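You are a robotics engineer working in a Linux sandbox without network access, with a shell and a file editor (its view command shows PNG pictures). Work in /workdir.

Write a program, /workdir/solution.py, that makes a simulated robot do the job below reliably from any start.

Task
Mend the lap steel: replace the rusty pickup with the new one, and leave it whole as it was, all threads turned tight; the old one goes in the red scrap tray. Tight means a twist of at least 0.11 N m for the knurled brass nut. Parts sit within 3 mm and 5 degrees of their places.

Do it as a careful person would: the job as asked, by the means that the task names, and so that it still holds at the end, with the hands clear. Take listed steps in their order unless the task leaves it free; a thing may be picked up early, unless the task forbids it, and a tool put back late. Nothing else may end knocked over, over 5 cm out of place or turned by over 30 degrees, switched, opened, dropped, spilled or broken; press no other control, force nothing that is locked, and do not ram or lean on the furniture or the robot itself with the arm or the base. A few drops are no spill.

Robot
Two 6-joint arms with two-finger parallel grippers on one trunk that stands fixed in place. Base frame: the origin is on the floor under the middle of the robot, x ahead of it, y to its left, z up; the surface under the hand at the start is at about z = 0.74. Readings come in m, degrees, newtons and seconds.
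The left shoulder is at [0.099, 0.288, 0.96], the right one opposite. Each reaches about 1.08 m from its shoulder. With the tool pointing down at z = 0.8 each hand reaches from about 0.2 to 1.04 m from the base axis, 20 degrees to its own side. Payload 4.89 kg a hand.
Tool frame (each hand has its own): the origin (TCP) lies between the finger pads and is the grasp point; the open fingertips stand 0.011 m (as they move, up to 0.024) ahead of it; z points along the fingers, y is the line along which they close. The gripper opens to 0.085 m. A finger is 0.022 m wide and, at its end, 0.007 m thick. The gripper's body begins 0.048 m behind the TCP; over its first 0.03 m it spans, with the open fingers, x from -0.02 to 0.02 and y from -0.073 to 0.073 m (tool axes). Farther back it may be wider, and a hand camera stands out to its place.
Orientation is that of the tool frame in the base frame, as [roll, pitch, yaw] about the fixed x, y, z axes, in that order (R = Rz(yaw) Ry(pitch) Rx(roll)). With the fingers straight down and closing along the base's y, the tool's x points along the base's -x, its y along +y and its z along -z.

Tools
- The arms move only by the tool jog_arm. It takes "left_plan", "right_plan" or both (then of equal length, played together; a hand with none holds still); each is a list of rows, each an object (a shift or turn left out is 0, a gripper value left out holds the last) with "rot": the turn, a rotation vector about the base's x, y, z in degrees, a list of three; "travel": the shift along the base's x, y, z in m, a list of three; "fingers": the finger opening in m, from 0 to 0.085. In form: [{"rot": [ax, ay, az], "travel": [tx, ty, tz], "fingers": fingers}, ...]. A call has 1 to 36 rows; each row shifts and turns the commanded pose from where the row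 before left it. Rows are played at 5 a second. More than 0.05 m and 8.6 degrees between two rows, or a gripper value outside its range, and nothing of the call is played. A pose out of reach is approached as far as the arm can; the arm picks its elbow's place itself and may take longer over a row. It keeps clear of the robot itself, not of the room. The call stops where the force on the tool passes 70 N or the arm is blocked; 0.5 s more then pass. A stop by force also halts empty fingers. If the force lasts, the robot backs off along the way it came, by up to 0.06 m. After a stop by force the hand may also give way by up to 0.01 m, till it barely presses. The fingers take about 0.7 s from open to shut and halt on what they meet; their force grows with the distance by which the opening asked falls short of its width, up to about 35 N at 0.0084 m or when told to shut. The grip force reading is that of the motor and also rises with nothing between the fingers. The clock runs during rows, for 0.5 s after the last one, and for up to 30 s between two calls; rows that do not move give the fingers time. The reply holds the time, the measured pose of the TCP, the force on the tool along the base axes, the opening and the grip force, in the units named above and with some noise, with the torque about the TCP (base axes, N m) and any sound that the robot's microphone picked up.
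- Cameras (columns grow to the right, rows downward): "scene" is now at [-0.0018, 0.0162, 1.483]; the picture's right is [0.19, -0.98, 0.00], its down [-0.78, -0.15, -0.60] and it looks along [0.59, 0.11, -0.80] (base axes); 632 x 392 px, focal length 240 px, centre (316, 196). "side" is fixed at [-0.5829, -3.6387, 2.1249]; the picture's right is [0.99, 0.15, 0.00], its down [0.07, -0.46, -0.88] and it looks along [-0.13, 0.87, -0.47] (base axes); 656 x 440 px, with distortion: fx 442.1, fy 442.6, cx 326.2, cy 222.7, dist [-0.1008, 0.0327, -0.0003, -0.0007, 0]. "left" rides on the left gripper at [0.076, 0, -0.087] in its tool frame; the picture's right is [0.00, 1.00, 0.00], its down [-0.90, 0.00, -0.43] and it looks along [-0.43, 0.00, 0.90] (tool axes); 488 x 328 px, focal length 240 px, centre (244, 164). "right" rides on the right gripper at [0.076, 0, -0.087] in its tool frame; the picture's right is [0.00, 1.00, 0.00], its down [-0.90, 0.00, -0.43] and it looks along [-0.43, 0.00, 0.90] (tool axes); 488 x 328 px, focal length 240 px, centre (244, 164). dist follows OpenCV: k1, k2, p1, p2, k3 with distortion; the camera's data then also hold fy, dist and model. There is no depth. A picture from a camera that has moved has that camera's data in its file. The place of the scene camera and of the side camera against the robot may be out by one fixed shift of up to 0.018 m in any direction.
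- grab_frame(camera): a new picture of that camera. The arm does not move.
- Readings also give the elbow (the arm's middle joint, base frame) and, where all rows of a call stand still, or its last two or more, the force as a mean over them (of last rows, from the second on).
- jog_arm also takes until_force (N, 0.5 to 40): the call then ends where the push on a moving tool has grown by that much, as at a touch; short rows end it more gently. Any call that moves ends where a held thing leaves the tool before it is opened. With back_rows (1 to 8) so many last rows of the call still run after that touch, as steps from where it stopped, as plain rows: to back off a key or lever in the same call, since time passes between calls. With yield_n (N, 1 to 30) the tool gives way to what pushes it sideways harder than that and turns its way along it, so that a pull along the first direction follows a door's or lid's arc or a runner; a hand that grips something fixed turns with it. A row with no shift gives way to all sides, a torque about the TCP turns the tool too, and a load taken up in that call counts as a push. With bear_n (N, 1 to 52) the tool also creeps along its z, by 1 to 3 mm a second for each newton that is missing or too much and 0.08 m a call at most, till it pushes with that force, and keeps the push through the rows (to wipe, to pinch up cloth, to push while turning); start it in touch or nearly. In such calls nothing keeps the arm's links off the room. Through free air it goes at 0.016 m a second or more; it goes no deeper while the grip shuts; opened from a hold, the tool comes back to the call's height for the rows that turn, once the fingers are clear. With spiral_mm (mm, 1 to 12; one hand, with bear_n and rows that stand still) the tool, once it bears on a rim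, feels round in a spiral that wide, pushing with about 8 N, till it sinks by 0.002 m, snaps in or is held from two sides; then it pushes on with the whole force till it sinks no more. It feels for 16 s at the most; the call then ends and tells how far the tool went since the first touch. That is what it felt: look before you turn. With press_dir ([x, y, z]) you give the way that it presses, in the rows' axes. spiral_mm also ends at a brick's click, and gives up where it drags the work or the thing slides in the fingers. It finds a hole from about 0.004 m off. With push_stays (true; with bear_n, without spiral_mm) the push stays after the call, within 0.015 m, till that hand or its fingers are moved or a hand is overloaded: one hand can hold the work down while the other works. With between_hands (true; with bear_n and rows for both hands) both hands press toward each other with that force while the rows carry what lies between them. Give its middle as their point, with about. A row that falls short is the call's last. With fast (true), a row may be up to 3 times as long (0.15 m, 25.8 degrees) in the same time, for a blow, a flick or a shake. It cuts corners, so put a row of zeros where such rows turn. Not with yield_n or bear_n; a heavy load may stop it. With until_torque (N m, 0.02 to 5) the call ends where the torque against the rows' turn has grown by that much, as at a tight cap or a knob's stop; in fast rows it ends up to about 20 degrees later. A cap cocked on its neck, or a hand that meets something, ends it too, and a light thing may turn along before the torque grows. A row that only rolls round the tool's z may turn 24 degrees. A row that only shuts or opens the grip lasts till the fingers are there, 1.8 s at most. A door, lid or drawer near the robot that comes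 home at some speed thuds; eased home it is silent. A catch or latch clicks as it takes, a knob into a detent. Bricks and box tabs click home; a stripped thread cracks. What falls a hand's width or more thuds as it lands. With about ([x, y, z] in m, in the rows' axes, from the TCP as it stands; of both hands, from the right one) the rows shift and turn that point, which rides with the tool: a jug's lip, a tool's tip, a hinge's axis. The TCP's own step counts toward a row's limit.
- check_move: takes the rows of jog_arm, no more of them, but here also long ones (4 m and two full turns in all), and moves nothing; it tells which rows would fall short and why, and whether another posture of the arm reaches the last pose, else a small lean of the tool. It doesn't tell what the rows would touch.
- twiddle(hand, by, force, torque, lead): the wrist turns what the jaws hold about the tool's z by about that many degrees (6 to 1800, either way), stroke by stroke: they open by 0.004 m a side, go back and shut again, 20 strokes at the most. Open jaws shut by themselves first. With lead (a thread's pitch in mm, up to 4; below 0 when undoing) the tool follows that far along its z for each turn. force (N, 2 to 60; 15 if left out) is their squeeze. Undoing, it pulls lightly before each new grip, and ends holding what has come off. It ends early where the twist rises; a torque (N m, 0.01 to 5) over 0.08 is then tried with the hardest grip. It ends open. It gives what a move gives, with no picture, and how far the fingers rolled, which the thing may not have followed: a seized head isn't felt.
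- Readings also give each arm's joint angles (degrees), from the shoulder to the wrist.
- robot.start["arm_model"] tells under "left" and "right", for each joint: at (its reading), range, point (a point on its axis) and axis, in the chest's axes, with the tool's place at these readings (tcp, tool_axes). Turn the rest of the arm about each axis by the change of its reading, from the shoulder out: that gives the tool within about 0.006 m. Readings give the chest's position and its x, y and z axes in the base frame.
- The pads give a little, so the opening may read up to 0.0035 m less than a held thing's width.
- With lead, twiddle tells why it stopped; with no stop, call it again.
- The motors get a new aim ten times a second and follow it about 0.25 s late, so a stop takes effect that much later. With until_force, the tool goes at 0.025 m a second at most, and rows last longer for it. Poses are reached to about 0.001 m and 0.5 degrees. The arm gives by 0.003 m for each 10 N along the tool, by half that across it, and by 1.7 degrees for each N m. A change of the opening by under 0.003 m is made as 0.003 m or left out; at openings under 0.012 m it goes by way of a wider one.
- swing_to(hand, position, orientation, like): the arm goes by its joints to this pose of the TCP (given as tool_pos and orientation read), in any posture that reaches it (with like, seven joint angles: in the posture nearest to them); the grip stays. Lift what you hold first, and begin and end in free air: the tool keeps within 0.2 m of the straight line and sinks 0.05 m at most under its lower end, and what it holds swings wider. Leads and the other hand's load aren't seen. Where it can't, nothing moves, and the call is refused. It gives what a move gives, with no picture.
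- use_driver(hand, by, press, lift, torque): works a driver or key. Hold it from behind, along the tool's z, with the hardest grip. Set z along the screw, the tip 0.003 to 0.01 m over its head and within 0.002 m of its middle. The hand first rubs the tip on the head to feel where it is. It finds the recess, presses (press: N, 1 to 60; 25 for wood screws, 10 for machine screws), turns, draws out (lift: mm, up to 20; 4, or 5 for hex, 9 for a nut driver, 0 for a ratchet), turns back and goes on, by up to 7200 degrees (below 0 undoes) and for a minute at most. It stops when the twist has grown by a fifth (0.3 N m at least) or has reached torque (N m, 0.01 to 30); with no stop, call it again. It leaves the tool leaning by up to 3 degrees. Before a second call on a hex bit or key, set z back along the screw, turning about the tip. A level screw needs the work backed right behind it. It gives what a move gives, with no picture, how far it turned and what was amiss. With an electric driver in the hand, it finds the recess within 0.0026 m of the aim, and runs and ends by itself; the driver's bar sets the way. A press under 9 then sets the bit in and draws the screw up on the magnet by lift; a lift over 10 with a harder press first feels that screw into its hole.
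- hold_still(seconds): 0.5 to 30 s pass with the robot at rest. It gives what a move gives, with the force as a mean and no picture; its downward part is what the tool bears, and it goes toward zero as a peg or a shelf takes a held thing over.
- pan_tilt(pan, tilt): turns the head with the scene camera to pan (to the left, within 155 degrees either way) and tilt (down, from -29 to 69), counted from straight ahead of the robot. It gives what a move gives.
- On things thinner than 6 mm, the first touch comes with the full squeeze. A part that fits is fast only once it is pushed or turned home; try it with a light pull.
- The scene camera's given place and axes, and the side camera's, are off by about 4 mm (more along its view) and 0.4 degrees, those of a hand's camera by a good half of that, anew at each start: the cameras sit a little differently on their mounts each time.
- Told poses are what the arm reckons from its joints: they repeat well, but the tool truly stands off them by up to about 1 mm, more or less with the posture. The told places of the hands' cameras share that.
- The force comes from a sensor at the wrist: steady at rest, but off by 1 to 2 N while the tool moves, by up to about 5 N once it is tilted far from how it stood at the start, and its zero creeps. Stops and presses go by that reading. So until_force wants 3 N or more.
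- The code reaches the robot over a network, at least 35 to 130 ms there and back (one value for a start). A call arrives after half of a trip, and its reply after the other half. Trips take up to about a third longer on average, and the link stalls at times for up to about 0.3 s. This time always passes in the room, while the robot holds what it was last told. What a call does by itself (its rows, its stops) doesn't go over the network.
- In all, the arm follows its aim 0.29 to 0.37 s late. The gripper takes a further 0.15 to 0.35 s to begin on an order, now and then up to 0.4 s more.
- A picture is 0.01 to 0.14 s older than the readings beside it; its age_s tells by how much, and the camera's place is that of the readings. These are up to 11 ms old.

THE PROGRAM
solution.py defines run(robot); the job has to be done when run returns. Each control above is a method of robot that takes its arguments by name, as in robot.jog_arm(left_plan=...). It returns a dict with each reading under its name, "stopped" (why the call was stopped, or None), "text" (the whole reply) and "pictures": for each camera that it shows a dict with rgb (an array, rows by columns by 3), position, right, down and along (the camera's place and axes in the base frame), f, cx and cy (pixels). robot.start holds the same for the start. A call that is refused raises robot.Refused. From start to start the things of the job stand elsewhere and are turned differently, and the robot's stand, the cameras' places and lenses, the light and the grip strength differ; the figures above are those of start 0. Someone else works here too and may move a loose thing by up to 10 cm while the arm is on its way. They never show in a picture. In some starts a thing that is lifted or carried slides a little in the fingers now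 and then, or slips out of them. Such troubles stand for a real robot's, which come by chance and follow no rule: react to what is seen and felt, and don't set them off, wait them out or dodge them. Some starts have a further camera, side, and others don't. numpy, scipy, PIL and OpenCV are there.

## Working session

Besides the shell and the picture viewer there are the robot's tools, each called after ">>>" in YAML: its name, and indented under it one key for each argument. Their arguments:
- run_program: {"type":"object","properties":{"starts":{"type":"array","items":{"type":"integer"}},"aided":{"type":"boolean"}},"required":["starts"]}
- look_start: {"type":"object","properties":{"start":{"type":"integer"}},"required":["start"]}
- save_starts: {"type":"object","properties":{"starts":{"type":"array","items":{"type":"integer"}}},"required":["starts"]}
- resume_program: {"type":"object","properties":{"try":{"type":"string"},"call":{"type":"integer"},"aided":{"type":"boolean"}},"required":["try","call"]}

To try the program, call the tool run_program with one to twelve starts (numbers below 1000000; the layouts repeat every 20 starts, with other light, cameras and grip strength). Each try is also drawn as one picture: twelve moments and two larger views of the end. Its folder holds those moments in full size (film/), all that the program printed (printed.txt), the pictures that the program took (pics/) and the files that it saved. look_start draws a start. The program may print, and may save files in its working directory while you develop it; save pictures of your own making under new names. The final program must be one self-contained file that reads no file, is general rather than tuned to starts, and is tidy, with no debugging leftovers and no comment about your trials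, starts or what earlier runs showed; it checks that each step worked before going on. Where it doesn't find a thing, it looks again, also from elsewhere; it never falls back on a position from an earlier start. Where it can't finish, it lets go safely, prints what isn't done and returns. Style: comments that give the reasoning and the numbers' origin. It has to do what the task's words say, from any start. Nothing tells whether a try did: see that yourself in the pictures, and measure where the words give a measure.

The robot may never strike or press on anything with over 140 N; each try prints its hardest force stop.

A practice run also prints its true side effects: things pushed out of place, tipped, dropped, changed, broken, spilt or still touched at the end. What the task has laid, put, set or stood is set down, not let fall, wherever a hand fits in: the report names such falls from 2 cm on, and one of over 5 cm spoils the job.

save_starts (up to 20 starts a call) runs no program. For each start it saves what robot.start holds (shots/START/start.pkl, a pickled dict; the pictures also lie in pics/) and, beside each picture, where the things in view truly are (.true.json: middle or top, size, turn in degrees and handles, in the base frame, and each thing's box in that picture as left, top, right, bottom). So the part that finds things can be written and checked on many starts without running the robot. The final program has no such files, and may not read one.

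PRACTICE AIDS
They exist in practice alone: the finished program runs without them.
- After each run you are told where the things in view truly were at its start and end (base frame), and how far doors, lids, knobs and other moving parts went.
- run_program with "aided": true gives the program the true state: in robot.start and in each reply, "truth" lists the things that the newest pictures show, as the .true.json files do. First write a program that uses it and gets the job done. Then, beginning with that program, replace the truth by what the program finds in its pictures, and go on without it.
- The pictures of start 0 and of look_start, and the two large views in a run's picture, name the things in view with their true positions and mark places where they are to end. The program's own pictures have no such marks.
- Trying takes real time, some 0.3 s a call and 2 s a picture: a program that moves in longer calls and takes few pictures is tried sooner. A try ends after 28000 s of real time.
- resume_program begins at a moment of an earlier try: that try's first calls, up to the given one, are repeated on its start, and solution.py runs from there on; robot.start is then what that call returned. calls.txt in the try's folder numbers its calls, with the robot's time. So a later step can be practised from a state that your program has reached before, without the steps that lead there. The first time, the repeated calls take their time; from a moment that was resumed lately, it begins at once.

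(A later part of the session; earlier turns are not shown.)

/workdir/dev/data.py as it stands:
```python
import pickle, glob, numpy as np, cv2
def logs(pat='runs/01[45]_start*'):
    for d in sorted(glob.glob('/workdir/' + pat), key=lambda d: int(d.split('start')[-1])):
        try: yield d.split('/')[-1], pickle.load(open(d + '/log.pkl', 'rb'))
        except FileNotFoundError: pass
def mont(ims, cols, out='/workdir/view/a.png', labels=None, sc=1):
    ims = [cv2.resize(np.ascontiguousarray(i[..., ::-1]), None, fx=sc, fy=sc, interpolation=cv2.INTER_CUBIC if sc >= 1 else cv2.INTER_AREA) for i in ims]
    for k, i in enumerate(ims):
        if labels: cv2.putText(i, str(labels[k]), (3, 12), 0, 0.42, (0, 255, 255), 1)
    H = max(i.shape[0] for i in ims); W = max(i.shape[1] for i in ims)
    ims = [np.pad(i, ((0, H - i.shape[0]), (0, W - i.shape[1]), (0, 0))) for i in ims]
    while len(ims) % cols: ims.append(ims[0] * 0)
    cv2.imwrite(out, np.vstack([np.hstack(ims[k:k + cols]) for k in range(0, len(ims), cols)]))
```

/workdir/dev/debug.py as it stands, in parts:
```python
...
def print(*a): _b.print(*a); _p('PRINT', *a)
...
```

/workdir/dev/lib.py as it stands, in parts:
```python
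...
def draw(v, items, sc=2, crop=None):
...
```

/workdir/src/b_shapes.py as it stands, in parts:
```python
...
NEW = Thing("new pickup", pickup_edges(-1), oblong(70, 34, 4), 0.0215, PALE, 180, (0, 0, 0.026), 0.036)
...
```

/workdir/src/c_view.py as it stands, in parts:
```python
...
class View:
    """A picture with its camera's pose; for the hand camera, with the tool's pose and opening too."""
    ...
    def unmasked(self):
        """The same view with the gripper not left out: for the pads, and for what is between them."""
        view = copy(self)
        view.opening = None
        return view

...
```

```bash
cd /workdir && cat src/0_head.py src/a_geometry.py src/b_shapes.py src/c_view.py src/d_find.py src/e_arm.py
```

```text
"""Mend the lap steel: swap its rusty pickup for the new one.

The pickup lies in a pocket under a hand rest. The rest sits on two posts and is held by one
knurled nut. So nut and rest come off and wait on the table, the pickups are swapped, and rest
and nut go back on. The left hand does all of it.

The head camera only tells roughly where to go. Each pose that is acted on comes from fitting
the thing's edges to a fresh picture of the hand camera, and each part is let down by touch.
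"""
from contextlib import suppress
from copy import copy
from dataclasses import dataclass
from itertools import repeat

import cv2
import numpy as np
from numpy.linalg import inv, norm
from scipy.spatial.transform import Rotation

MM = 0.001


# ---------------------------------------------------------------------------
# Poses (4 x 4 matrices; m and degrees)
# ---------------------------------------------------------------------------

def frame(position=(0, 0, 0), roll=0.0, pitch=0.0, yaw=0.0):
    pose = np.eye(4)
    pose[:3, :3] = Rotation.from_euler("xyz", [roll, pitch, yaw], degrees=True).as_matrix()
    pose[:3, 3] = position
    return pose


def hand_down(position, yaw=0.0, lean=0.0):
    """A tool pose with the fingers down; at yaw 0 the camera is on the robot's side."""
    return frame(position, pitch=lean, yaw=yaw) @ frame(roll=180, yaw=180)


def nudged(pose, change):
    """The pose shifted (mm) and turned (degrees) along its own six axes."""
    return pose @ frame(np.multiply(change[:3], MM), *change[3:])


def raised(pose, height):
    return frame((0, 0, height)) @ pose


def apply(pose, points):
    return np.asarray(points) @ pose[:3, :3].T + pose[:3, 3]


def place_of(pose):
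    return pose[:3, 3].copy()


def yaw_of(pose):
    """The heading of the y axis, so that it also serves for a hand that points down."""
    return np.degrees(np.arctan2(-pose[0, 1], pose[1, 1]))


def tilt_of(pose):
    return np.degrees(np.arccos(min(1.0, abs(pose[2, 2]))))


def turn_between(start, goal):
    return Rotation.from_matrix(goal[:3, :3] @ start[:3, :3].T).as_rotvec(degrees=True)


def wrapped(angle, period=360):
    return (angle + period / 2) % period - period / 2


# ---------------------------------------------------------------------------
# What the things look like
# ---------------------------------------------------------------------------
# A shape is a table of points on its edges. Beside its place, each row holds the
# edge's direction, the way out of the face that it bounds, whether that face is
# the brighter side (1), the darker (-1) or either (0), and whether the edge shows
# only when it faces the camera (1), only when it faces away (-1) or always (0).
POINT, ALONG, OUT, BRIGHT, FACING = slice(0, 3), slice(3, 6), slice(6, 9), 9, 10


def edge_rows(points_mm, along, out, bright, facing):
    rows = np.zeros((len(points_mm), 11))
    rows[:, POINT], rows[:, ALONG], rows[:, OUT] = points_mm * MM, along, out
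    rows[:, BRIGHT], rows[:, FACING] = bright, facing
    return rows


def line(start, end, out, count, bright=0):
    way = np.subtract(end, start)
    share = (np.arange(count)[:, None] + 0.5) / count
    return edge_rows(start + share * way, way / norm(way), out, bright, 0)


def circle(middle, radius, count, bright=0, facing=0):
    angle = (np.arange(count) + 0.5) * 2 * np.pi / count
    out = np.c_[np.cos(angle), np.sin(angle), np.zeros(count)]
    return edge_rows(middle + radius * out, np.cross([0, 0, 1], out), out, bright, facing)


def rectangle(half_x, half_y, z, corner, count):
    """The straight sides of a level rectangle with rounded corners."""
    x, y = half_x - corner, half_y - corner
    sides = []
    for s in (-1, 1):
        sides.append(line((-x, s * half_y, z), (x, s * half_y, z), (0, s, 0), count))
        sides.append(line((s * half_x, -y, z), (s * half_x, y, z), (s, 0, 0), 8))
    return np.vstack(sides)


# All measures of shapes are in mm. They are the things' own dimensions, taken from
# calibrated hand camera pictures to about 0.2 mm; none says where a thing stands.

def guitar_edges():
    """Origin on the table under the pocket; x across from stud to pin, y toward the bridge."""
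    edges = [line((-36, 75.8, 38.8), (36, 75.8, 38.8), (0, 1, 0), 16),              # bridge plate
             line((-25, -74.4, 36.5), (25, -74.4, 36.5), (0, 1, 0), 10, -1)]        # fretboard's end
    edges += [circle((10.38 * (k - 2.5), 68.05, 38.8), 1.2, 8, -1) for k in range(6)]    # string holes
    for s in (-1, 1):
        edges += [line((37.7 * s, 58, 38.8), (37.7 * s, 74, 38.8), (s, 0, 0), 6),          # plate's ends
                  line((27.1 * s, -76, 36.5), (27.1 * s, -160, 36.5), (s, 0, 0), 24, -1),  # fretboard's sides
                  circle((49.9 * s, -57.8, 46.8), 10, 24, 1)]                              # knobs
        for y in (-87.8, -96.0, -105.3, -114.8, -124.7, -135.5, -146.5, -158.8):           # frets
            edges.append(line((-32, y + 1.1 * s, 37.65), (32, y + 1.1 * s, 37.65), (0, s, 0), 2, 1))
    return np.vstack(edges)


def guitar_outline():
    """The blue top: round the body, and from the head in and round the black fretboard."""
    y = np.array([119, 100, 80, 20, -60, -180, -280, -400, -480, -540])
    half_width = np.array([15, 57, 71, 78, 72, 46, 35, 32, 37, 20])
    half = np.r_[np.c_[half_width, y], [(0, -540), (0, -430), (27, -430), (27, -75)]]
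    return np.r_[half, half[::-1] * [-1, 1]]


def pad_edges():
    """The finger pads in the tool's frame, with the gripper wide open."""
    edges = []
    for s in (-1, 1):
        edges += [line((11, 44 * s, 7.6), (11, 48.5 * s, 7.6), (0, 0, 1), 6, -1),
                  line((11, 45 * s, -26.2), (11, 48.5 * s, -26.2), (0, 0, -1), 5, 1),
                  line((11, 49.25 * s, 6), (11, 49.25 * s, -25), (0, s, 0), 10),
                  line((11, 44.05 * s, 6), (11, 44.05 * s, -25), (0, -s, 0), 10, 1),
                  line((7, 42.6 * s, 11), (-7, 42.6 * s, 11), (0, -s, 0), 8, -1),
                  line((-11, 42.75 * s, 6), (-11, 42.75 * s, -22), (0, -s, 0), 12, -1)]
    return np.vstack(edges)


# The origin of a loose thing is the middle of its underside, and x runs along it.

def pickup_edges(poles_bright):
    poles = [circle((10 * (k - 2.5), 0, 21.8), 2.25, 8, poles_bright) for k in range(6)]
    return np.vstack([rectangle(34.75, 16.95, 21.2, 7, 18), *poles])


def rest_edges():
    holes = [circle((57.85 * s, 0, 9.35), 3.1, 20) for s in (-1, 1)]
    return np.vstack([rectangle(69.45, 10.9, 9.25, 5, 30), *holes])


def nut_edges():
    return np.vstack([circle((0, 0, 9.5), 9.85, 40, facing=-1), circle((0, 0, 10.5), 10.1, 20, facing=1),
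                      circle((0, 0, 0), 9.8, 40, facing=1), circle((0, 0, 9.65), 3.35, 16, -1)])


def oblong(length, width, corner):
    """An outline with its corners cut off."""
    x, y = length / 2, width / 2
    half = np.array([(x, y - corner), (x - corner, y), (corner - x, y), (-x, y - corner)])
    return np.r_[half, -half]


def points_within(outline, least, most, count=120):
    """About count points, spread evenly, that lie least to most mm inside an outline (below 0: outside)."""
    contour = outline.astype(np.float32)
    low, high = outline.min(0) + least, outline.max(0) - least
    grid = np.stack(np.meshgrid(*np.linspace(low, high, 61).T), axis=-1).reshape(-1, 2)
    chosen = np.array([p for p in grid if least <= cv2.pointPolygonTest(contour, tuple(p), True) <= most])
    chosen = chosen[np.linspace(0, len(chosen) - 1, count).astype(int)]
    return np.c_[chosen * MM, np.zeros(count)]


# A colour is a range of log(red / green) and one of log(green / blue). Both are counted
# from the wood of the table in the same picture, which takes out the light and the cast.
WOOD = ((-0.08, 0.08), (-0.08, 0.12))
BLUE = ((-0.6, -0.1), (-0.85, -0.35))
RED = ((0.25, 1.5), (-0.35, 0.1))
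RUST = ((0.3, 0.75), (0.12, 0.65))
BRASS = ((0.0, 0.4), (0.3, 1.8))
PALE = ((-0.2, 0.08), (-0.38, -0.07))


@dataclass(eq=False)
class Thing:
    name: str
    edges: np.ndarray
    outline: np.ndarray     # mm, from above
    height: float
    colour: tuple
    period: float           # the turn after which it looks the same; 0 for a round thing
    seat: tuple = None      # where it belongs, in the guitar's frame
    hold: float = None      # the TCP's height over its underside when it is gripped

    def __post_init__(self):
        self.length, self.width = np.ptp(self.outline, axis=0) * MM
        self.face = points_within(self.outline, 1.5, np.inf) + [0, 0, self.height]
        gap = 0.7 * self.height / MM    # seen at a slant, its sides show about this far out
        self.around = points_within(self.outline, -gap - 8, -gap) + [0, 0, self.height]


GUITAR = Thing("lap steel", guitar_edges(), guitar_outline(), 0.037, BLUE, 360)
TRAY = Thing("scrap tray", rectangle(75, 55, 27, 16, 16), oblong(150, 110, 8), 0.027, RED, 180)
# Shut fingertips reach 24 mm past the TCP. The holds keep them 2 to 3 mm over what nut
# and rest lie on, and 3 mm over the body beside a pickup, whose pocket is 10 mm deep.
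NUT = Thing("brass nut", nut_edges(), oblong(20, 20, 6), 0.010, BRASS, 0, (-0.058, 0, 0.061), 0.027)
REST = Thing("hand rest", rest_edges(), oblong(140, 22, 3), 0.0095, PALE, 180, (0, 0, 0.051), 0.026)
OLD = Thing("rusty pickup", pickup_edges(1), oblong(70, 34, 4), 0.0215, RUST, 180, (0, 0, 0.026), 0.036)
NEW = Thing("new pickup", pickup_edges(-1), oblong(70, 34, 4), 0.0215, PALE, 180, (0, 0, 0.026), 0.036)
PADS = pad_edges()
BODY_TOP, TRAY_FLOOR = 0.036, 0.004     # over the table


# ---------------------------------------------------------------------------
# Pictures
# ---------------------------------------------------------------------------

def fingertip_reach(opening):
    """How far the fingertips stand ahead of the TCP; they swing forward as they shut."""
    return np.interp(opening, [0.02, 0.034, 0.045, 0.06, 0.085], [0.0244, 0.0232, 0.0219, 0.0191, 0.0112])


def hue(rgb):
    """log(red / green) and log(green / blue); the 8 added keeps the grain of dark pixels small."""
    return -np.diff(np.log(np.maximum(rgb, 0) + 8), axis=-1)


class View:
    """A picture with its camera's pose; for the hand camera, with the tool's pose and opening too."""

    def __init__(self, picture, tool=None, opening=None, mount=None):
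        self.image = cv2.GaussianBlur(picture["rgb"].astype(np.float32), (0, 0), 0.6)
        self.focal = picture["f"]
        self.centre = np.array([picture["cx"], picture["cy"]]) - 0.5    # told from the first pixel's corner
        self.tool, self.opening = tool, opening
        self.camera = frame(picture["position"])
        axes = np.transpose([picture["right"], picture["down"], picture["along"]])
        self.camera[:3, :3] = Rotation.from_matrix(axes).as_matrix()
        if mount is not None:
            self.camera = tool @ mount
        # Of the light, nearly grey surfaces (walls, paper, table) the table is the yellowest.
        patches = cv2.resize(self.image, None, fx=0.125, fy=0.125, interpolation=cv2.INTER_AREA)
        hues = hue(patches)
        greyish = (patches.mean(2) > 60) & np.all((hues > (-0.1, -0.05)) & (hues < (0.22, 0.42)), axis=2)
        hues = hues[greyish] if greyish.any() else hues.reshape(-1, 2)
        self.wood = np.median(hues[hues[:, 1] >= np.percentile(hues[:, 1], 70)], axis=0)

    def unmasked(self):
        """The same view with the gripper not left out: for the pads, and for what is between them."""
        view = copy(self)
        view.opening = None
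        return view

    def pixels(self, points):
        """Where points given in the camera's axes show."""
        return self.centre + self.focal * points[..., :2] / np.maximum(points[..., 2:], MM)

    def sample(self, pixels):
        return cv2.remap(self.image, np.clip(pixels, -9, 9999).astype(np.float32), None, cv2.INTER_CUBIC,
                         borderMode=cv2.BORDER_REPLICATE)

    def has_colour(self, rgb, colour):
        low, high = np.transpose(colour) + self.wood
        return np.all((hue(rgb) > low) & (hue(rgb) < high), axis=-1) & (rgb.max(-1) > 30)

    def shows(self, pixels):
        """Whether pixels lie in the picture and clear of the gripper."""
        height, width = self.image.shape[:2]
        u, v = pixels[..., 0], pixels[..., 1]
        free = (u > 3) & (u < width - 4) & (v > 3) & (v < height - 4)
        if self.opening is None:
            return free
        tool_to_camera = inv(self.camera) @ self.tool
        for side in (-1, 1):
            # A finger hides what lies outside its pad and below its tip. Past the pad
            # (35 px) its links fall away toward the picture's corner, 1 px in 3.
            tip = [(x, side * self.opening / 2, fingertip_reach(self.opening)) for x in (0.011, -0.011)]
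            near, far = self.pixels(apply(tool_to_camera, tip))
            outward = side * (u - far[0])
            free &= (outward < -2) | (v < near[1] - 3 + np.maximum(outward - 35, 0) / 3)
        return free & (v < height - 22)     # the palm fills the last rows

    def find_edges(self, pose, edges, reach):
        """Look across each edge of a shape, up to reach pixels, for that edge in the picture.

        The pose is given in the camera's axes. Returns the spots found, the directions
        looked along, a weight for each (0: no edge there) and which edges are in view.
        """
        points = apply(pose, edges[:, POINT])
        spots = self.pixels(points)
        along = self.pixels(points + 0.1 * MM * edges[:, ALONG] @ pose[:3, :3].T) - spots
        along /= norm(along, axis=1, keepdims=True) + 1e-9
        out = edges[:, OUT] @ pose[:3, :3].T
        across = along[:, ::-1] * [-1, 1]
        across *= np.sign(np.sum((self.pixels(points + 0.1 * MM * out) - spots) * across, 1, keepdims=True))
        in_view = self.shows(spots) & (np.sum(points * out, 1) * edges[:, FACING] <= 0)

        steps = np.arange(-reach - 1, reach + 1.25, 0.5)
        track = spots[:, None] + steps[:, None] * across[:, None]
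        colours = np.mean([self.sample(track + k * along[:, None]) for k in (-1, 0, 1)], axis=0)
        drop = colours[:, :-2] - colours[:, 2:]
        contrast = np.sqrt(np.mean(drop ** 2, axis=2))
        before, here, after = contrast[:, :-2], contrast[:, 1:-1], contrast[:, 2:]
        is_edge = (here >= before) & (here > after) & (drop.mean(2)[:, 1:-1] * edges[:, [BRIGHT]] >= 0)
        is_edge &= here > 2.5       # grey levels a pixel; the grain of the pictures stays under it
        merit = is_edge * here * np.exp(-(steps[2:-2] / reach) ** 2)
        best = np.arange(len(edges)), merit.argmax(1)
        # The top of a parabola through three samples places the edge between them.
        bend = np.minimum(before[best] - 2 * here[best] + after[best], -1e-6)
        offset = is_edge[best] * (steps[2:-2][best[1]] + 0.25 * (before[best] - after[best]) / bend)
        weight = in_view * is_edge[best] * np.minimum(here[best] / 12, 1)
        return spots + offset[:, None] * across, across, weight, in_view

    def from_above(self, middle, z, cells, step):
        """The level plane at height z as a map (rows along x), and where it is in view."""
        offsets = np.arange(-cells, cells + 1) * step
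        x, y = np.meshgrid(middle[0] + offsets, middle[1] + offsets, indexing="ij")
        pixels = self.pixels(apply(inv(self.camera), np.dstack([x, y, np.full_like(x, z)])))
        return self.sample(pixels), self.shows(pixels)


def refine(layout, spread):
    """Adjust some unknowns till shapes lie on their edges in the pictures.

    layout(unknowns) lists (view, pose in the camera's axes, edges); spread is how far each
    unknown is expected to be from zero. Edges are sought anew in each round, within a
    shrinking reach, and those that disagree with the rest count for less. Returns the
    unknowns and, for each entry of the layout, the share of its edges found within a pixel.
    """
    unknowns = np.zeros(len(spread))
    stiffness = np.asarray(spread, float) ** -2

    def misses(values):
        return [np.sum((view.pixels(apply(pose, edges[:, POINT])) - spots) * across, axis=1)
                for (view, pose, edges), (spots, across, _, _) in zip(layout(values), found)]

    for reach in (6, 4, 3, 2, 2):
        found = [view.find_edges(pose, edges, reach) for view, pose, edges in layout(unknowns)]
        trust = np.concatenate([weight for _, _, weight, _ in found]) / (0.3 * reach) ** 2
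        miss = np.concatenate(misses(unknowns))
        slope = np.array([np.concatenate(misses(unknowns + 0.01 * unit)) - miss
                          for unit in np.eye(len(spread))]) / 0.01
        change = np.zeros(len(spread))
        for tolerance in (1.0, 0.5, 0.25, 0.2):
            weight = trust / (1 + ((miss + change @ slope) / (tolerance * reach)) ** 2)
            change = -np.linalg.solve(slope * weight @ slope.T + np.diag(stiffness),
                                      slope * weight @ miss + stiffness * unknowns)
        unknowns = unknowns + change
    shares = []
    for (_, _, edges), miss, (_, _, weight, in_view) in zip(layout(unknowns), misses(unknowns), found):
        # Half a shape is easily mimicked, so at least 80 % of what could show has to be answered for.
        could_show = len(edges) - np.count_nonzero(edges[:, FACING]) / 2
        shares.append(np.sum((weight > 0) & (abs(miss) < 1)) / max(in_view.sum(), 0.8 * could_show))
    return unknowns, shares


# How far a pose is expected to be from its first guess: x, y, z in mm, then roll, pitch, yaw.
LYING = (5, 5, 0.3, 0.02, 0.02, 4)      # flat on a surface of known height
LEVEL = (5, 5, 4, 0.02, 0.02, 4)        # flat, at a height not so well known
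GRIPPED = (1, 0.5, 4, 0.02, 0.02, 0.5)  # centred and squared by the pads, but free to slide down
ASKEW = (3, 3, 4, 1, 5, 2)              # propped up on something, or pivoted in the fingers
SURE = 0.62     # share of edges; a thing in view has about 0.9, a look-alike 0.55 or less


def fit(view, thing, guess, spread):
    """The thing's pose near a guess, and the share of its edges that bear it out (0 in a wrong colour)."""
    to_camera = inv(view.camera)
    change, (share,) = refine(lambda x: [(view, to_camera @ nudged(guess, x), thing.edges)], spread)
    pose = nudged(guess, change)
    face = view.pixels(apply(to_camera @ pose, thing.face))
    in_view = view.shows(face)
    coloured = view.has_colour(view.sample(face[None])[0], thing.colour) & in_view
    return pose, share * (coloured.sum() > 0.25 * in_view.sum())


def best_of(results):
    return max(results, key=lambda result: result[1], default=(None, 0))


def best_fit(view, thing, guesses, spread):
    """The pose that the picture bears out best, or None if it bears out none."""
    pose, share = best_of(fit(view, thing, guess, spread) for guess in guesses)
    # One picture tells a height only to 1 or 2 % of its distance, and a tilt to 2 degrees.
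    # So a part counts as propped up or tilted only where that fits clearly better.
    if thing.seat is not None and 0.3 < share < 0.85:
        other, its_share = fit(view, thing, pose, LEVEL)
        if its_share > share + 0.1:
            pose, share = other, its_share
        other, its_share = best_of(fit(view, thing, nudged(pose, (0, 0, lift, 0, pitch)), ASKEW)
                                   for pitch in (-12, -6, 6, 12) for lift in (0, 5))
        if thing.period and its_share > share + 0.1 and tilt_of(inv(pose) @ other) > 3:
            pose, share = other, its_share
    return pose if share >= SURE else None


def likely_poses(view, thing, middle, radius, step=0.002, yaws=None, least=0.5):
    """Slide and turn the thing over a map of the level surface round middle; return the best places.

    A place scores up to 1 for the thing's colour on its face but not around it,
    and up to 1 for edges that run the right way.
    """
    cells, margin = int(radius / step) + 1, int(norm(thing.around[:, :2], axis=1).max() / step) + 2
    top, in_view = view.from_above(middle, middle[2] + thing.height, cells + margin, step)
    top = cv2.GaussianBlur(top, (0, 0), 0.8)
    coloured = (view.has_colour(top, thing.colour) & in_view).astype(np.float32)
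    along_x, along_y = np.gradient(top, axis=(0, 1))
    contrast = np.float32([norm(along_x * np.cos(a) + along_y * np.sin(a), axis=2)
                           for a in np.arange(8) * np.pi / 8])
    crosswise = np.roll(contrast, 4, axis=0)
    edginess = in_view * (contrast - crosswise) / (contrast + crosswise + 6)
    size = 2 * cells + 1

    def mean_at(maps, points):
        corners = np.round(points[:, :2] / step).astype(int) + margin
        return sum(m[i:i + size, j:j + size] for m, (i, j) in zip(maps, corners)) / len(points)

    yaws = np.arange(0, max(thing.period, 1), 3) if yaws is None else yaws
    scores = []
    for yaw in yaws:
        turn = frame(yaw=yaw)
        out = apply(turn, thing.edges[:, OUT])
        ways = np.round(np.arctan2(out[:, 1], out[:, 0]) * 8 / np.pi).astype(int) % 8
        scores.append(mean_at([edginess[way] for way in ways], apply(turn, thing.edges[:, POINT]))
                      + mean_at(repeat(coloured), apply(turn, thing.face))
                      - mean_at(repeat(coloured), apply(turn, thing.around)))
    scores, poses = np.array(scores), []
    while len(poses) < 4 and scores.max() > least:
        k, i, j = np.unravel_index(scores.argmax(), scores.shape)
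        poses.append(frame(middle + np.array([i - cells, j - cells, 0]) * step, yaw=yaws[k]))
        scores[:, max(i - 4, 0):i + 5, max(j - 4, 0):j + 5] = 0
    return poses


def calibrate(views, guitar):
    """Find how the hand camera truly sits on the gripper, and the guitar's pose with it.

    The told mount is off by up to 5 mm, and the parts fit within 0.6 mm. The open pads
    show where the camera is on the hand; the guitar, seen from several sides, how it is turned.
    Returns mount, guitar pose and the smaller of the two shares of edges found.
    """
    told = inv(views[0].tool) @ views[0].camera
    whole = [view.unmasked() for view in views]

    def pads(mount):
        return [(view, inv(mount), PADS) for view in whole]

    def both(x):
        moved = nudged(mount, x[:6])
        return pads(moved) + [(view, inv(view.tool @ moved) @ nudged(guitar, x[6:]), GUITAR.edges)
                              for view in views]

    def from_pads(guess):
        shift, shares = refine(lambda x: pads(nudged(guess, x)), (3, 3, 3))
        return nudged(guess, shift), np.mean(shares)

    # The pads' edges lie close together, so begin from several sides and keep the best.
    mount, _ = best_of(from_pads(nudged(told, (x, y, 0))) for x in (-3, 0, 3) for y in (-3, 0, 3))
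    change, shares = refine(both, (2, 2, 2, 0.3, 0.3, 0.3, 5, 5, 3, 0.05, 0.05, 2))
    return (nudged(mount, change[:6]), nudged(guitar, change[6:]),
            min(np.mean(shares[:len(views)]), np.mean(shares[len(views):])))


# ---------------------------------------------------------------------------
# The arm
# ---------------------------------------------------------------------------

WIDE = 0.085    # the gripper's full opening


class Arm:
    def __init__(self, robot, side):
        self.robot, self.side, self.reply = robot, side, robot.start

    def reading(self, name):
        return self.reply[f"{self.side}_{name}"]

    @property
    def pose(self):
        return frame(self.reading("tool_pos"), *self.reading("orientation"))

    @property
    def opening(self):
        return self.reading("width")

    def jog(self, rows, **options):
        """Play rows, 36 to a call. Returns why they were stopped, or None."""
        for first in range(0, len(rows), 36):
            self.reply = self.robot.jog_arm(**{f"{self.side}_plan": rows[first:first + 36]}, **options)
            if self.reply["stopped"]:
                return self.reply["stopped"]
        return None

    def move(self, goal, fingers=None, step=0.04, **options):
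        """Go straight to a pose, by at most step a row."""
        start = self.pose
        spin = wrapped(yaw_of(goal) - yaw_of(start))
        if abs(self.reading("joint angles")[-1] + spin) > 180:
            spin -= np.copysign(360, spin)      # the wrist ends at 175 degrees: go the other way round
        lean = turn_between(frame(yaw=spin) @ start, goal)
        shift = place_of(goal) - place_of(start)
        count = int(max(norm(shift) / step, (abs(spin) + norm(lean)) / 8)) + 1
        shares = np.linspace(0, 1, count + 1)[:, None]
        turned = (Rotation.from_rotvec(shares * lean, degrees=True)
                  * Rotation.from_rotvec(shares * [0, 0, spin], degrees=True))
        turns = (turned[1:] * turned[:-1].inv()).as_rotvec(degrees=True)
        shifts = np.diff(np.round(shares * shift, 4), axis=0)     # rows count in tenths of a mm
        rows = [{"travel": s.tolist(), "rot": t.tolist()} for s, t in zip(shifts, turns)]
        if fingers is not None:
            rows[0]["fingers"] = float(fingers)
        return self.jog(rows, **options)

    def move_exactly(self, goal):
        """Move, then make up what is missing; the arm aims in steps of 1 mm and half a degree."""
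        self.move(goal)
        for _ in range(2):
            shift = np.round(place_of(goal) - place_of(self.pose), 3)
            turn = np.round(2 * turn_between(self.pose, goal)) / 2
            if not shift.any() and not turn.any():
                break
            self.move(frame(place_of(self.pose) + shift, *turn) @ frame(-place_of(self.pose)) @ self.pose)

    def touch_down(self, depth):
        """Sink by up to depth, at 5 mm a second, till something bears. Returns whether it did."""
        return self.move(raised(self.pose, -depth), step=MM, until_force=4) is not None

    def grip(self, opening):
        self.jog([{"fingers": float(opening)}])

    def wait(self, seconds):
        self.reply = self.robot.hold_still(seconds=seconds)

    def twiddle(self, **options):
        self.reply = self.robot.twiddle(hand=self.side, **options)
        return self.reply["stopped"]

    @property
    def twist(self):
        """The torque about the vertical; in touch, a reading scatters by 0.03 N m."""
        return self.reading("wrist_torque")[2]
```

```bash
cd /workdir && cat dev/lib.py dev/debug.py dev/rep.py build.sh; python dev/rep.py 018 | cut -c1-250
```

```text
import glob
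SC = []; FLOOR = [3.5]
for _f in sorted(glob.glob('/workdir/src/[a-d]_*.py')): exec(compile(open(_f).read(), _f, 'exec'))
from data import *
np.set_printoptions(precision=2, suppress=True, linewidth=220)
def tool_of(e): return frame(e['pos'], *e['ori'])
def view_of(e, mount=None, mask=True): return View(e['pic'], tool_of(e), e['width'] if mask else None, mount)
def tr(e, name):
    t = [t for t in e['truth'] if t['name'] == name]
    return t[0] if t else None
def draw(v, items, sc=2, crop=None):
    im = cv2.resize((255 * (np.clip(v.image, 0, 255) / 255) ** .8).astype('u1'), None, fx=sc, fy=sc, interpolation=cv2.INTER_CUBIC)
    for T, E in items:
        sp, ac, w, iv = v.find_edges(T, E, 2); U = v.pixels(apply(T, E[:, :3]))
        for u, s, a, b in zip(U, sp, w, iv):
            if abs(u).max() < 2000: cv2.circle(im, tuple(np.round(((u + .5) * sc - .5) * 8).astype(int).tolist()), 8, (0, 0, 255) if not b else (0, 255, 0) if a > 0 and norm(u - s) < 1 else (255, 0, 0), -1, cv2.LINE_AA, 3)
    if crop:
        c = np.clip((U.mean(0) * sc).astype(int), crop, np.array(im.shape[1::-1]) - crop); im = im[c[1] - crop[1]:c[1] + crop[1], c[0] - crop[0]:c[0] + crop[0]]
    return im


# ======== development wrappers (not part of the final program) ========
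import pickle as _pk, traceback as _tb, builtins as _b
_LOG, _OUT = [], []
def _p(*a): _OUT.append(' '.join(str(x) for x in a))
def _ps(T): return f"{np.round(T[:3, 3] * 1000, 1).tolist()} yaw {yaw_of(T):.1f} tilt {tilt_of(T):.1f}"
def print(*a): _b.print(*a); _p('PRINT', *a)
class _Spy:
    def __init__(s, r): s._r = r; s.start = r.start; s.Refused = r.Refused
    def __getattr__(s, n):
        def f(**kw):
            r = getattr(s._r, n)(**kw); _N[0] += 1
            if n == 'grab_frame': _LOG.append(dict(n=_N[0], cam=kw['camera'], pic=r['pictures'][kw['camera']], truth=r.get('truth')))
            elif 'left_tool_pos' in r:
                g = lambda k: r['left_' + k]
                _p(f"#{_N[0]} {n} {({k: v for k, v in kw.items() if 'plan' not in k and k != 'hand'}) or ''} t={r['time']} p={g('tool_pos')} o={g('orientation')} F={g('ft_force')} T={g('wrist_torque')} w={g('width')} g={g('gripper_force')}", r.get('fingers rolled', ''), (r['stopped'] or '')[:90], [l for l in r['text'].split('\n') if 'sound' in l or 'heard' in l] or '')
            return r
        return f
_N = [0]
_look = Job.look
def look(s):
    v = _look(s); _LOG[-1].update(tool=v.tool, opening=v.opening, mount=s.mount, held=s.held and s.held.name, grip=s.grip, places={k.name: p.copy() for k, p in s.places.items()}); _p(f'#{_N[0]} look'); return v
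Job.look = look
_bf = best_fit
def best_fit(view, thing, guesses, spread):
    p = _bf(view, thing, guesses, spread)
    q = best_of(fit(view, thing, g, spread) for g in ([p] if p is not None else guesses))[1]
    _p('   FIT', thing.name, {LYING: 'lying', LEVEL: 'level', GRIPPED: 'gripped'}[spread], f'q={q:.2f}', None if p is None else _ps(p), '| hand ' + _ps(inv(view.tool) @ p) if p is not None and spread == GRIPPED else '')
    return p
def _wrap(name):
    f = getattr(Job, name)
    def g(s, *a):
        _p('>>', name, *[x.name if isinstance(x, Thing) else _ps(x) if isinstance(x, np.ndarray) else x for x in a if not callable(x)])
        r = f(s, *a)
        if r is not None: _p('<<', name, _ps(r) if isinstance(r, np.ndarray) else r)
        return r
    setattr(Job, name, g)
for _n in 'attempt pick lower_to height_over free_spot is_seated is_scrapped release measure_guitar'.split(): _wrap(_n)
_run = run
def run(robot):
    try: _run(_Spy(robot))
    except Exception: print(_tb.format_exc())
    finally:
        open('out.txt', 'w').write('\n'.join(_OUT) + '\n'); _pk.dump(_LOG, open('log.pkl', 'wb'))
import sys, glob, re, numpy as np
for d in sorted(sum([glob.glob(f'/workdir/runs/{a}_start*') for a in sys.argv[1:]], []), key=lambda d: int(d.split('start')[-1])):
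    T = open(d + '/out.txt').read().split('\n'); out = []; step = ''
    for i, l in enumerate(T):
        if l.startswith('>> attempt'): step = l[11:]
        if l.startswith('>> lower_to') and step in ('fit the new pickup', 'put the hand rest back', 'run the nut down'):
            g = np.array(eval(re.search(r'\[.*?\]', l)[0])); gy = float(re.search(r'yaw (\S+)', l)[1])
            j = next((j for j in range(i, len(T)) if T[j].startswith(('<< lower_to', 'PRINT'))), None)
            if T[j].startswith('PRINT'): continue
            f = T[j - 2]; m = re.search(r'q=(\S+) (\[.*?\]) yaw (\S+) tilt (\S+)', f)
            out.append(step.split()[-2 if 'fit' not in step else -1] + (f' {np.round(np.array(eval(m[2])) - g, 1).tolist()} {float(m[3]) - gy:.1f}' if m else ' None'))
    print(d.split('/')[-1], ' | '.join(out), 'spirals', sum('spiral_mm' in l for l in T), 'nofit', sum('FIT' in l and 'None' in l for l in T), 'minq', min(float(re.search(r'q=(\S+)', l)[1]) for l in T if 'FIT' in l and 'None' not in l), 'g', max(float(re.search(r' g=(\S+)', l)[1]) for l in T if ' g=' in l))
#!/bin/sh
cd /workdir; cat src/[0a-f]_*.py > solution.py
[ "$1" = dbg ] && cat dev/debug.py $2 >> solution.py
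python -c "import solution"; rm -rf __pycache__; wc -l solution.py
018_start22 pickup [0.2, -1.0, 3.8] -0.1 | pickup [0.6, -0.3, 3.5] -0.1 | pickup [0.2, 0.3, 5.2] 0.1 | pickup [0.1, -0.2, 3.8] 0.2 spirals 1 nofit 1 minq 0.65 g 29.4
018_start23 pickup [0.2, -0.6, -0.2] 0.0 | rest [0.0, -0.1, 0.1] 0.0 | nut [-0.4, 0.4, -0.3] -0.2 spirals 0 nofit 0 minq 0.77 g 41.5
018_start24 pickup [-0.3, -0.1, -0.3] -0.1 | rest [0.1, -0.3, -0.5] 0.0 | nut [-0.6, 0.2, -0.1] -0.1 spirals 0 nofit 1 minq 0.66 g 25.3
018_start25 pickup [-0.1, 0.7, -0.3] 0.0 | rest [-0.5, 0.5, 0.0] -0.1 | nut [0.3, 0.3, -0.4] 0.2 spirals 0 nofit 0 minq 0.85 g 24.6
018_start26 pickup [0.6, -0.4, 0.6] 0.1 | rest [-0.1, -0.1, -0.6] 0.0 | nut [-1.1, -0.1, 0.0] 0.0 spirals 0 nofit 0 minq 0.77 g 43.5
018_start27 pickup [0.3, -0.4, 0.3] -0.4 | rest [-0.3, -0.3, -0.7] 0.0 | nut [-1.1, 0.0, 0.4] -0.1 spirals 0 nofit 0 minq 0.82 g 31.7
018_start28 pickup [0.5, -0.4, 0.6] 0.0 | rest [0.1, -0.2, 0.0] 0.0 | nut [-0.2, 0.2, -0.7] 0.1 spirals 0 nofit 0 minq 0.71 g 37.3
018_start29 pickup [-0.3, -0.5, -0.4] -0.1 | rest [-0.4, -0.3, 0.2] -0.2 | nut [-0.3, 0.0, -0.8] 0.0 spirals 0 nofit 0 minq 0.8 g 35.6
018_start30 pickup [0.0, -0.6, 0.0] 0.1 | rest [0.5, -0.3, -0.6] 0.1 | nut [-0.8, 0.2, 0.1] -0.1 spirals 0 nofit 1 minq 0.79 g 31.4
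018_start31 pickup [-0.1, -0.1, -0.2] -0.3 | rest [0.1, 0.0, 0.1] -0.2 | nut [-1.4, -0.2, -0.2] 0.0 spirals 0 nofit 0 minq 0.77 g 43.3
```

View /workdir/runs/018_start22/film.png

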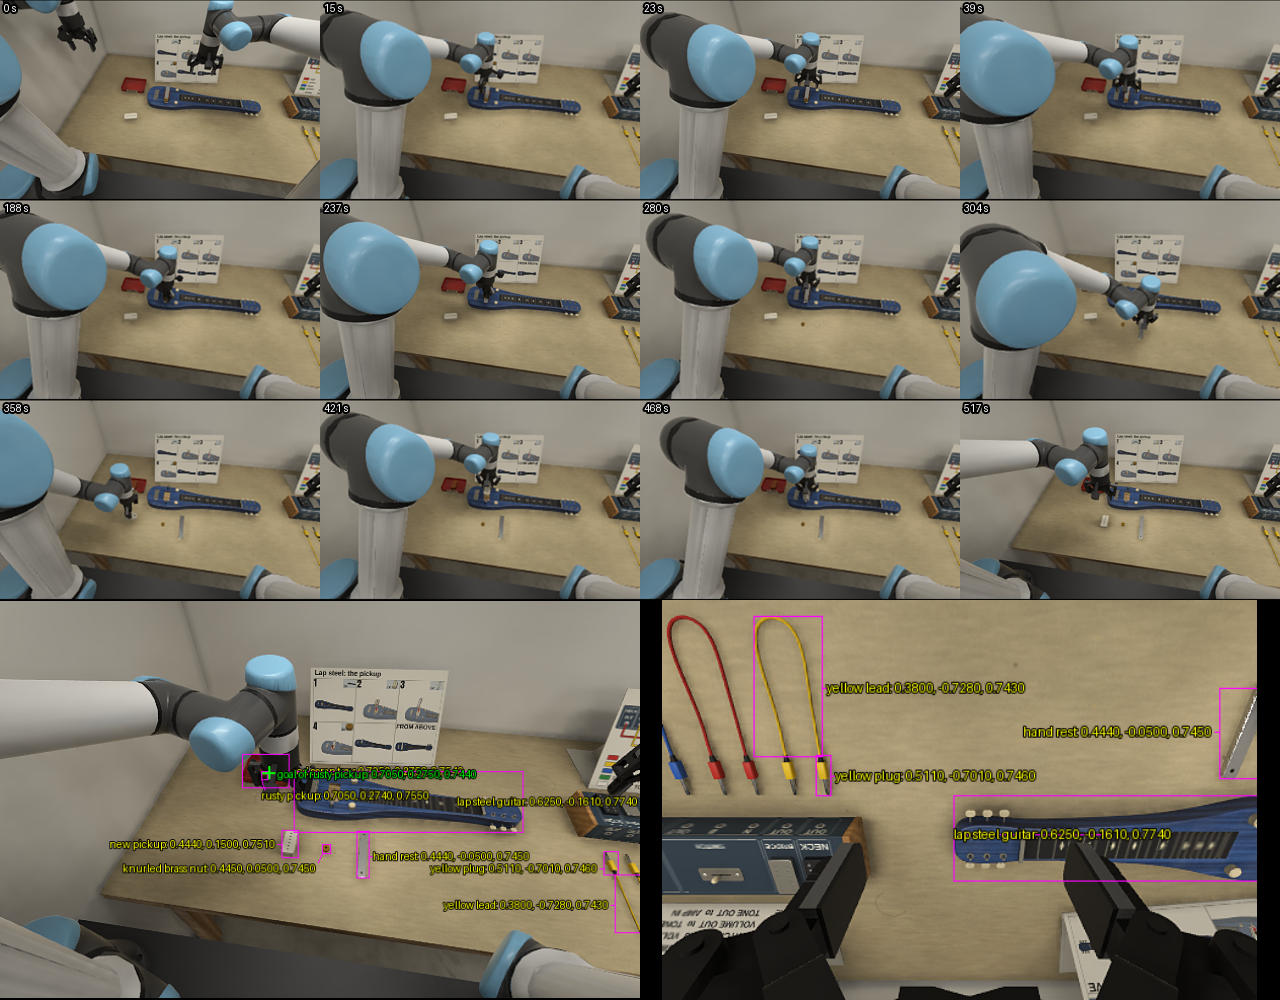

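```bash
cd /workdir && cat dev/data.py | head -40; grep -n -B3 -A12 "pick new pickup" runs/018_start22/out.txt | head -70 | cut -c1-200; cat > dev/v22.py <<'E'
import sys; sys.path.insert(0,'/workdir/dev')
from lib import *
import pickle
L=pickle.load(open('/workdir/runs/018_start22/log.pkl','rb'))
ims=[]
for e in L:
    if e['cam']=='left' and e['n'] in (128,129,130,131,132,133,134,135,136,137,138,139,140,141,142,143,144,145,146,147,148,149,150,159,164,169,176):
        v=View(e['pic'],e['tool'],e['opening'],e['mount'])
        print(e['n'],e['held'])
        T=v.tool@e['grip'] if e['held'] else e['places']['new pickup']
        ims.append(draw(v.unmasked(),[(inv(v.camera)@T,NEW.edges)],3,np.array([230,230])))
mont(ims,4) if 'cols' in mont.__code__.co_varnames else mont(ims)
E
python dev/v22.py
```

```text
import pickle, glob, numpy as np, cv2
def logs(pat='runs/01[45]_start*'):
    for d in sorted(glob.glob('/workdir/' + pat), key=lambda d: int(d.split('start')[-1])):
        try: yield d.split('/')[-1], pickle.load(open(d + '/log.pkl', 'rb'))
        except FileNotFoundError: pass
def mont(ims, cols, out='/workdir/view/a.png', labels=None, sc=1):
    ims = [cv2.resize(np.ascontiguousarray(i[..., ::-1]), None, fx=sc, fy=sc, interpolation=cv2.INTER_CUBIC if sc >= 1 else cv2.INTER_AREA) for i in ims]
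    for k, i in enumerate(ims):
        if labels: cv2.putText(i, str(labels[k]), (3, 12), 0, 0.42, (0, 255, 255), 1)
    H = max(i.shape[0] for i in ims); W = max(i.shape[1] for i in ims)
    ims = [np.pad(i, ((0, H - i.shape[0]), (0, W - i.shape[1]), (0, 0))) for i in ims]
    while len(ims) % cols: ims.append(ims[0] * 0)
    cv2.imwrite(out, np.vstack([np.hstack(ims[k:k + cols]) for k in range(0, len(ims), cols)]))
178-   FIT rusty pickup lying q=1.00 [704.9, 274.5, 744.1] yaw -0.3 tilt 0.0 
179-<< is_scrapped True
180->> attempt fit the new pickup
181:>> pick new pickup
182-#130 jog_arm  t=350.9 p=[0.4634, 0.234, 0.8801] o=[179.7, 0.3, 103.7] F=[0.3, -0.3, -0.7] T=[0.05, 0.04, 0.0] w=0.0853 g=0.1   
183-#131 look
184-   FIT new pickup lying q=0.88 [463.1, 233.7, 740.2] yaw 103.9 tilt 0.0 
185-#132 jog_arm  t=352.0 p=[0.4632, 0.2335, 0.8802] o=[179.7, -0.3, 103.8] F=[0.0, 0.0, -0.1] T=[0.01, 0.01, -0.01] w=0.0853 g=0.1   
186-#133 jog_arm  t=353.1 p=[0.4628, 0.2333, 0.8599] o=[-179.6, 0.1, 103.8] F=[-0.5, 0.0, 0.4] T=[0.01, -0.05, -0.01] w=0.0853 g=0.2   
187-#134 jog_arm {'until_force': 6} t=356.8 p=[0.4634, 0.2342, 0.8011] o=[179.9, 0.2, 103.8] F=[-0.5, -0.2, 0.2] T=[0.02, -0.07, 0.0] w=0.0484 g=0.0   
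188-#135 look
189-   FIT new pickup lying q=0.90 [463.2, 233.4, 740.1] yaw 103.8 tilt 0.0 
190-#136 jog_arm  t=357.9 p=[0.4633, 0.233, 0.8012] o=[179.9, -0.4, 103.8] F=[-0.8, 0.3, 0.0] T=[-0.03, -0.12, -0.01] w=0.0484 g=0.0   
191-#137 jog_arm  t=358.7 p=[0.4634, 0.2332, 0.8012] o=[179.9, 0.2, 103.8] F=[-0.3, -0.1, 0.1] T=[0.03, -0.05, -0.01] w=0.0484 g=0.0   
192-#138 jog_arm {'until_force': 6} t=360.8 p=[0.4631, 0.2332, 0.7758] o=[179.9, 0.2, 103.8] F=[-0.2, -0.4, 0.1] T=[0.06, -0.02, -0.01] w=0.0484 g=0.0   
193-#139 jog_arm  t=362.9 p=[0.4631, 0.2332, 0.7759] o=[179.9, 0.2, 103.8] F=[-0.8, -0.6, 0.1] T=[0.08, -0.06, 0.0] w=0.0339 g=29.1   
--
196-#142 jog_arm  t=368.7 p=[0.6252, 0.0501, 0.86] o=[-179.9, -0.1, -179.9] F=[-0.7, -0.2, -0.5] T=[0.04, -0.08, -0.01] w=0.0 g=23.1  stopped in row 10 (left hand): the held thing left the tool; the c
197-#143 hold_still {'seconds': 1} t=370.3 p=[0.6252, 0.0502, 0.8599] o=[-179.8, 0.0, -180.0] F=[-0.5, -0.2, -0.3] T=[0.03, -0.05, 0.0] w=0.0 g=23.9   
198-PRINT Setback in 'fit the new pickup': the new pickup slipped out of the fingers.
199:>> pick new pickup
200-#144 jog_arm  t=371.1 p=[0.6249, 0.0503, 0.8803] o=[-179.8, 0.0, -180.0] F=[-0.4, -0.7, -0.6] T=[0.09, -0.05, -0.01] w=0.0 g=23.6   
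201-#145 jog_arm  t=373.8 p=[0.6254, 0.0504, 0.8799] o=[180.0, 0.0, 103.6] F=[-0.7, -0.5, -0.4] T=[0.06, -0.09, 0.0] w=0.0853 g=0.0   
202-#146 look
203-   FIT new pickup lying q=0.24 None 
204-   FIT new pickup lying q=0.76 [624.2, 49.2, 771.0] yaw -1.7 tilt 0.0 
205-#147 jog_arm  t=377.6 p=[0.6243, 0.0492, 0.88] o=[179.9, 0.1, 178.6] F=[-0.5, -0.5, -0.3] T=[0.06, -0.07, -0.02] w=0.0853 g=0.2   
206-#148 jog_arm  t=378.5 p=[0.6239, 0.0488, 0.8607] o=[179.9, 0.1, 178.5] F=[-0.2, 0.0, 0.0] T=[0.0, -0.02, -0.01] w=0.0853 g=0.1   
207-#149 jog_arm {'until_force': 6} t=380.8 p=[0.6244, 0.049, 0.8313] o=[179.9, 0.0, 178.0] F=[0.0, -0.5, 0.0] T=[0.07, 0.0, 0.0] w=0.0484 g=0.0   
208-#150 look
209-   FIT new pickup lying q=0.82 [628.1, 49.2, 766.0] yaw -1.8 tilt 3.2 
210-#151 jog_arm  t=381.8 p=[0.6277, 0.0494, 0.8271] o=[179.9, 0.0, 178.0] F=[-0.6, -0.4, -0.1] T=[0.07, -0.08, -0.01] w=0.0484 g=0.0   
211-#152 jog_arm {'until_force': 6} t=383.9 p=[0.6276, 0.0494, 0.8017] o=[179.9, -0.1, 178.0] F=[-0.2, -0.1, 0.2] T=[0.02, -0.03, -0.01] w=0.0484 g=0.1   
--
240-   FIT new pickup level q=0.85 [625.4, 49.0, 768.3] yaw 0.1 tilt 0.0 
241-<< is_seated False
242-PRINT Setback in 'fit the new pickup': the new pickup doesn't sit in its place.
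243:>> pick new pickup
244-#170 jog_arm  t=406.3 p=[0.6246, 0.0504, 0.8796] o=[-179.8, -0.2, -180.0] F=[0.1, -0.2, -0.6] T=[0.03, 0.02, -0.01] w=0.0853 g=0.0   
245-#171 jog_arm  t=407.2 p=[0.6256, 0.0495, 0.8797] o=[-179.9, 0.2, 180.0] F=[-0.1, 0.3, -0.4] T=[-0.04, -0.01, -0.01] w=0.0853 g=0.2   
246-#172 look
247-   FIT new pickup lying q=0.87 [625.1, 48.8, 768.2] yaw 0.1 tilt 0.0 
248-#173 jog_arm  t=408.3 p=[0.6251, 0.0483, 0.8797] o=[179.7, -0.3, -179.5] F=[-0.2, -0.2, -0.2] T=[0.05, -0.01, -0.02] w=0.0853 g=0.0   
249-#174 jog_arm  t=409.3 p=[0.6252, 0.0492, 0.8607] o=[-179.9, 0.2, 180.0] F=[-0.2, 0.0, -0.2] T=[0.0, -0.04, 0.0] w=0.0853 g=0.0   
250-#175 jog_arm {'until_force': 6} t=411.6 p=[0.6252, 0.0487, 0.829] o=[-179.9, 0.2, 180.0] F=[0.0, -0.2, 0.2] T=[0.03, 0.01, -0.01] w=0.0484 g=0.0   
251-#176 look
252-   FIT new pickup lying q=0.80 [625.6, 48.7, 768.3] yaw 0.1 tilt 0.0 
253-#177 jog_arm  t=412.7 p=[0.6253, 0.0487, 0.8292] o=[-179.8, -0.3, -180.0] F=[-0.4, -0.1, -0.2] T=[0.01, -0.05, -0.01] w=0.0484 g=0.1   
254-#178 jog_arm  t=413.6 p=[0.6253, 0.0486, 0.8292] o=[-179.9, 0.2, -180.0] F=[-0.2, -0.2, -0.2] T=[0.02, -0.03, -0.03] w=0.0484 g=0.1   
255-#179 jog_arm {'until_force': 6} t=415.6 p=[0.6252, 0.0489, 0.8044] o=[-179.9, 0.2, -180.0] F=[-0.1, 0.1, 0.3] T=[-0.01, -0.02, -0.01] w=0.0484 g=0.1   
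--
284-   FIT new pickup level q=0.84 [625.3, 48.7, 768.2] yaw 0.1 tilt 0.0 
285-<< is_seated False
286-PRINT Setback in 'fit the new pickup': the new pickup doesn't sit in its place.
287:>> pick new pickup
288-#197 jog_arm  t=438.5 p=[0.6248, 0.0494, 0.8799] o=[-179.8, 0.3, 179.9] F=[-0.3, -0.5, -0.5] T=[0.06, -0.04, -0.01] w=0.0853 g=0.0   
289-#198 jog_arm  t=439.4 p=[0.6254, 0.0484, 0.8801] o=[179.7, -0.2, -179.6] F=[-0.2, 0.2, 0.0] T=[-0.04, -0.01, 0.0] w=0.0853 g=0.0   
290-#199 look
291-   FIT new pickup lying q=0.83 [625.1, 48.5, 768.2] yaw 0.1 tilt 0.0 
292-#200 jog_arm  t=440.4 p=[0.6258, 0.0486, 0.8802] o=[-179.8, -0.1, 179.9] F=[-0.3, 0.3, -0.4] T=[-0.04, -0.04, -0.01] w=0.0853 g=0.0   
293-#201 jog_arm  t=441.5 p=[0.6246, 0.0486, 0.86] o=[-179.8, -0.2, 179.9] F=[0.0, 0.1, 0.3] T=[-0.01, -0.01, -0.01] w=0.0853 g=0.0   
294-#202 jog_arm {'until_force': 6} t=443.8 p=[0.6251, 0.0484, 0.8292] o=[179.6, 0.2, -179.6] F=[0.0, 0.1, 0.1] T=[-0.01, 0.01, 0.0] w=0.0484 g=0.1   
295-#203 look
296-   FIT new pickup lying q=0.83 [625.8, 48.9, 768.2] yaw 0.0 tilt 0.0 
297-#204 jog_arm  t=444.9 p=[0.6259, 0.0495, 0.8295] o=[-179.8, -0.2, 179.9] F=[-0.4, 0.0, -0.1] T=[0.0, -0.05, -0.01] w=0.0484 g=0.0   
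298-#205 jog_arm  t=445.7 p=[0.6259, 0.0487, 0.8294] o=[-179.8, -0.2, 179.9] F=[-0.2, 0.2, -0.2] T=[-0.02, -0.01, 0.0] w=0.0484 g=0.1   
299-#206 jog_arm {'until_force': 6} t=447.8 p=[0.6257, 0.0484, 0.8041] o=[-179.8, -0.3, 179.9] F=[-0.1, 0.0, 0.1] T=[0.0, -0.01, -0.01] w=0.0484 g=0.1   
--
302-#209 jog_arm  t=452.5 p=[0.6257, 0.0477, 0.8602] o=[-179.8, -0.2, 179.9] F=[-0.4, 0.0, -0.1] T=[-0.01, -0.07, -0.02] w=0.0 g=23.3  stopped in row 1 (left hand): the held thing left the tool; the c
303-#210 hold_still {'seconds': 1} t=454.1 p=[0.6256, 0.0477, 0.8602] o=[-179.8, -0.2, 179.9] F=[-0.3, -0.1, 0.0] T=[-0.01, -0.04, -0.01] w=0.0 g=23.7   
129 NoneTraceback (most recent call last):
  File "/workdir/dev/v22.py", line 11, in <module>
    ims.append(draw(v.unmasked(),[(inv(v.camera)@T,NEW.edges)],3,np.array([230,230])))
               ~~~~^^^^^^^^^^^^^^^^^^^^^^^^^^^^^^^^^^^^^^^^^^^^^^^^^^^^^^^^^^^^^^^^^^
  File "/workdir/dev/lib.py", line 17, in draw
    if crop:
       ^^^^
ValueError: The truth value of an array with more than one element is ambiguous. Use a.any() or a.all()
```

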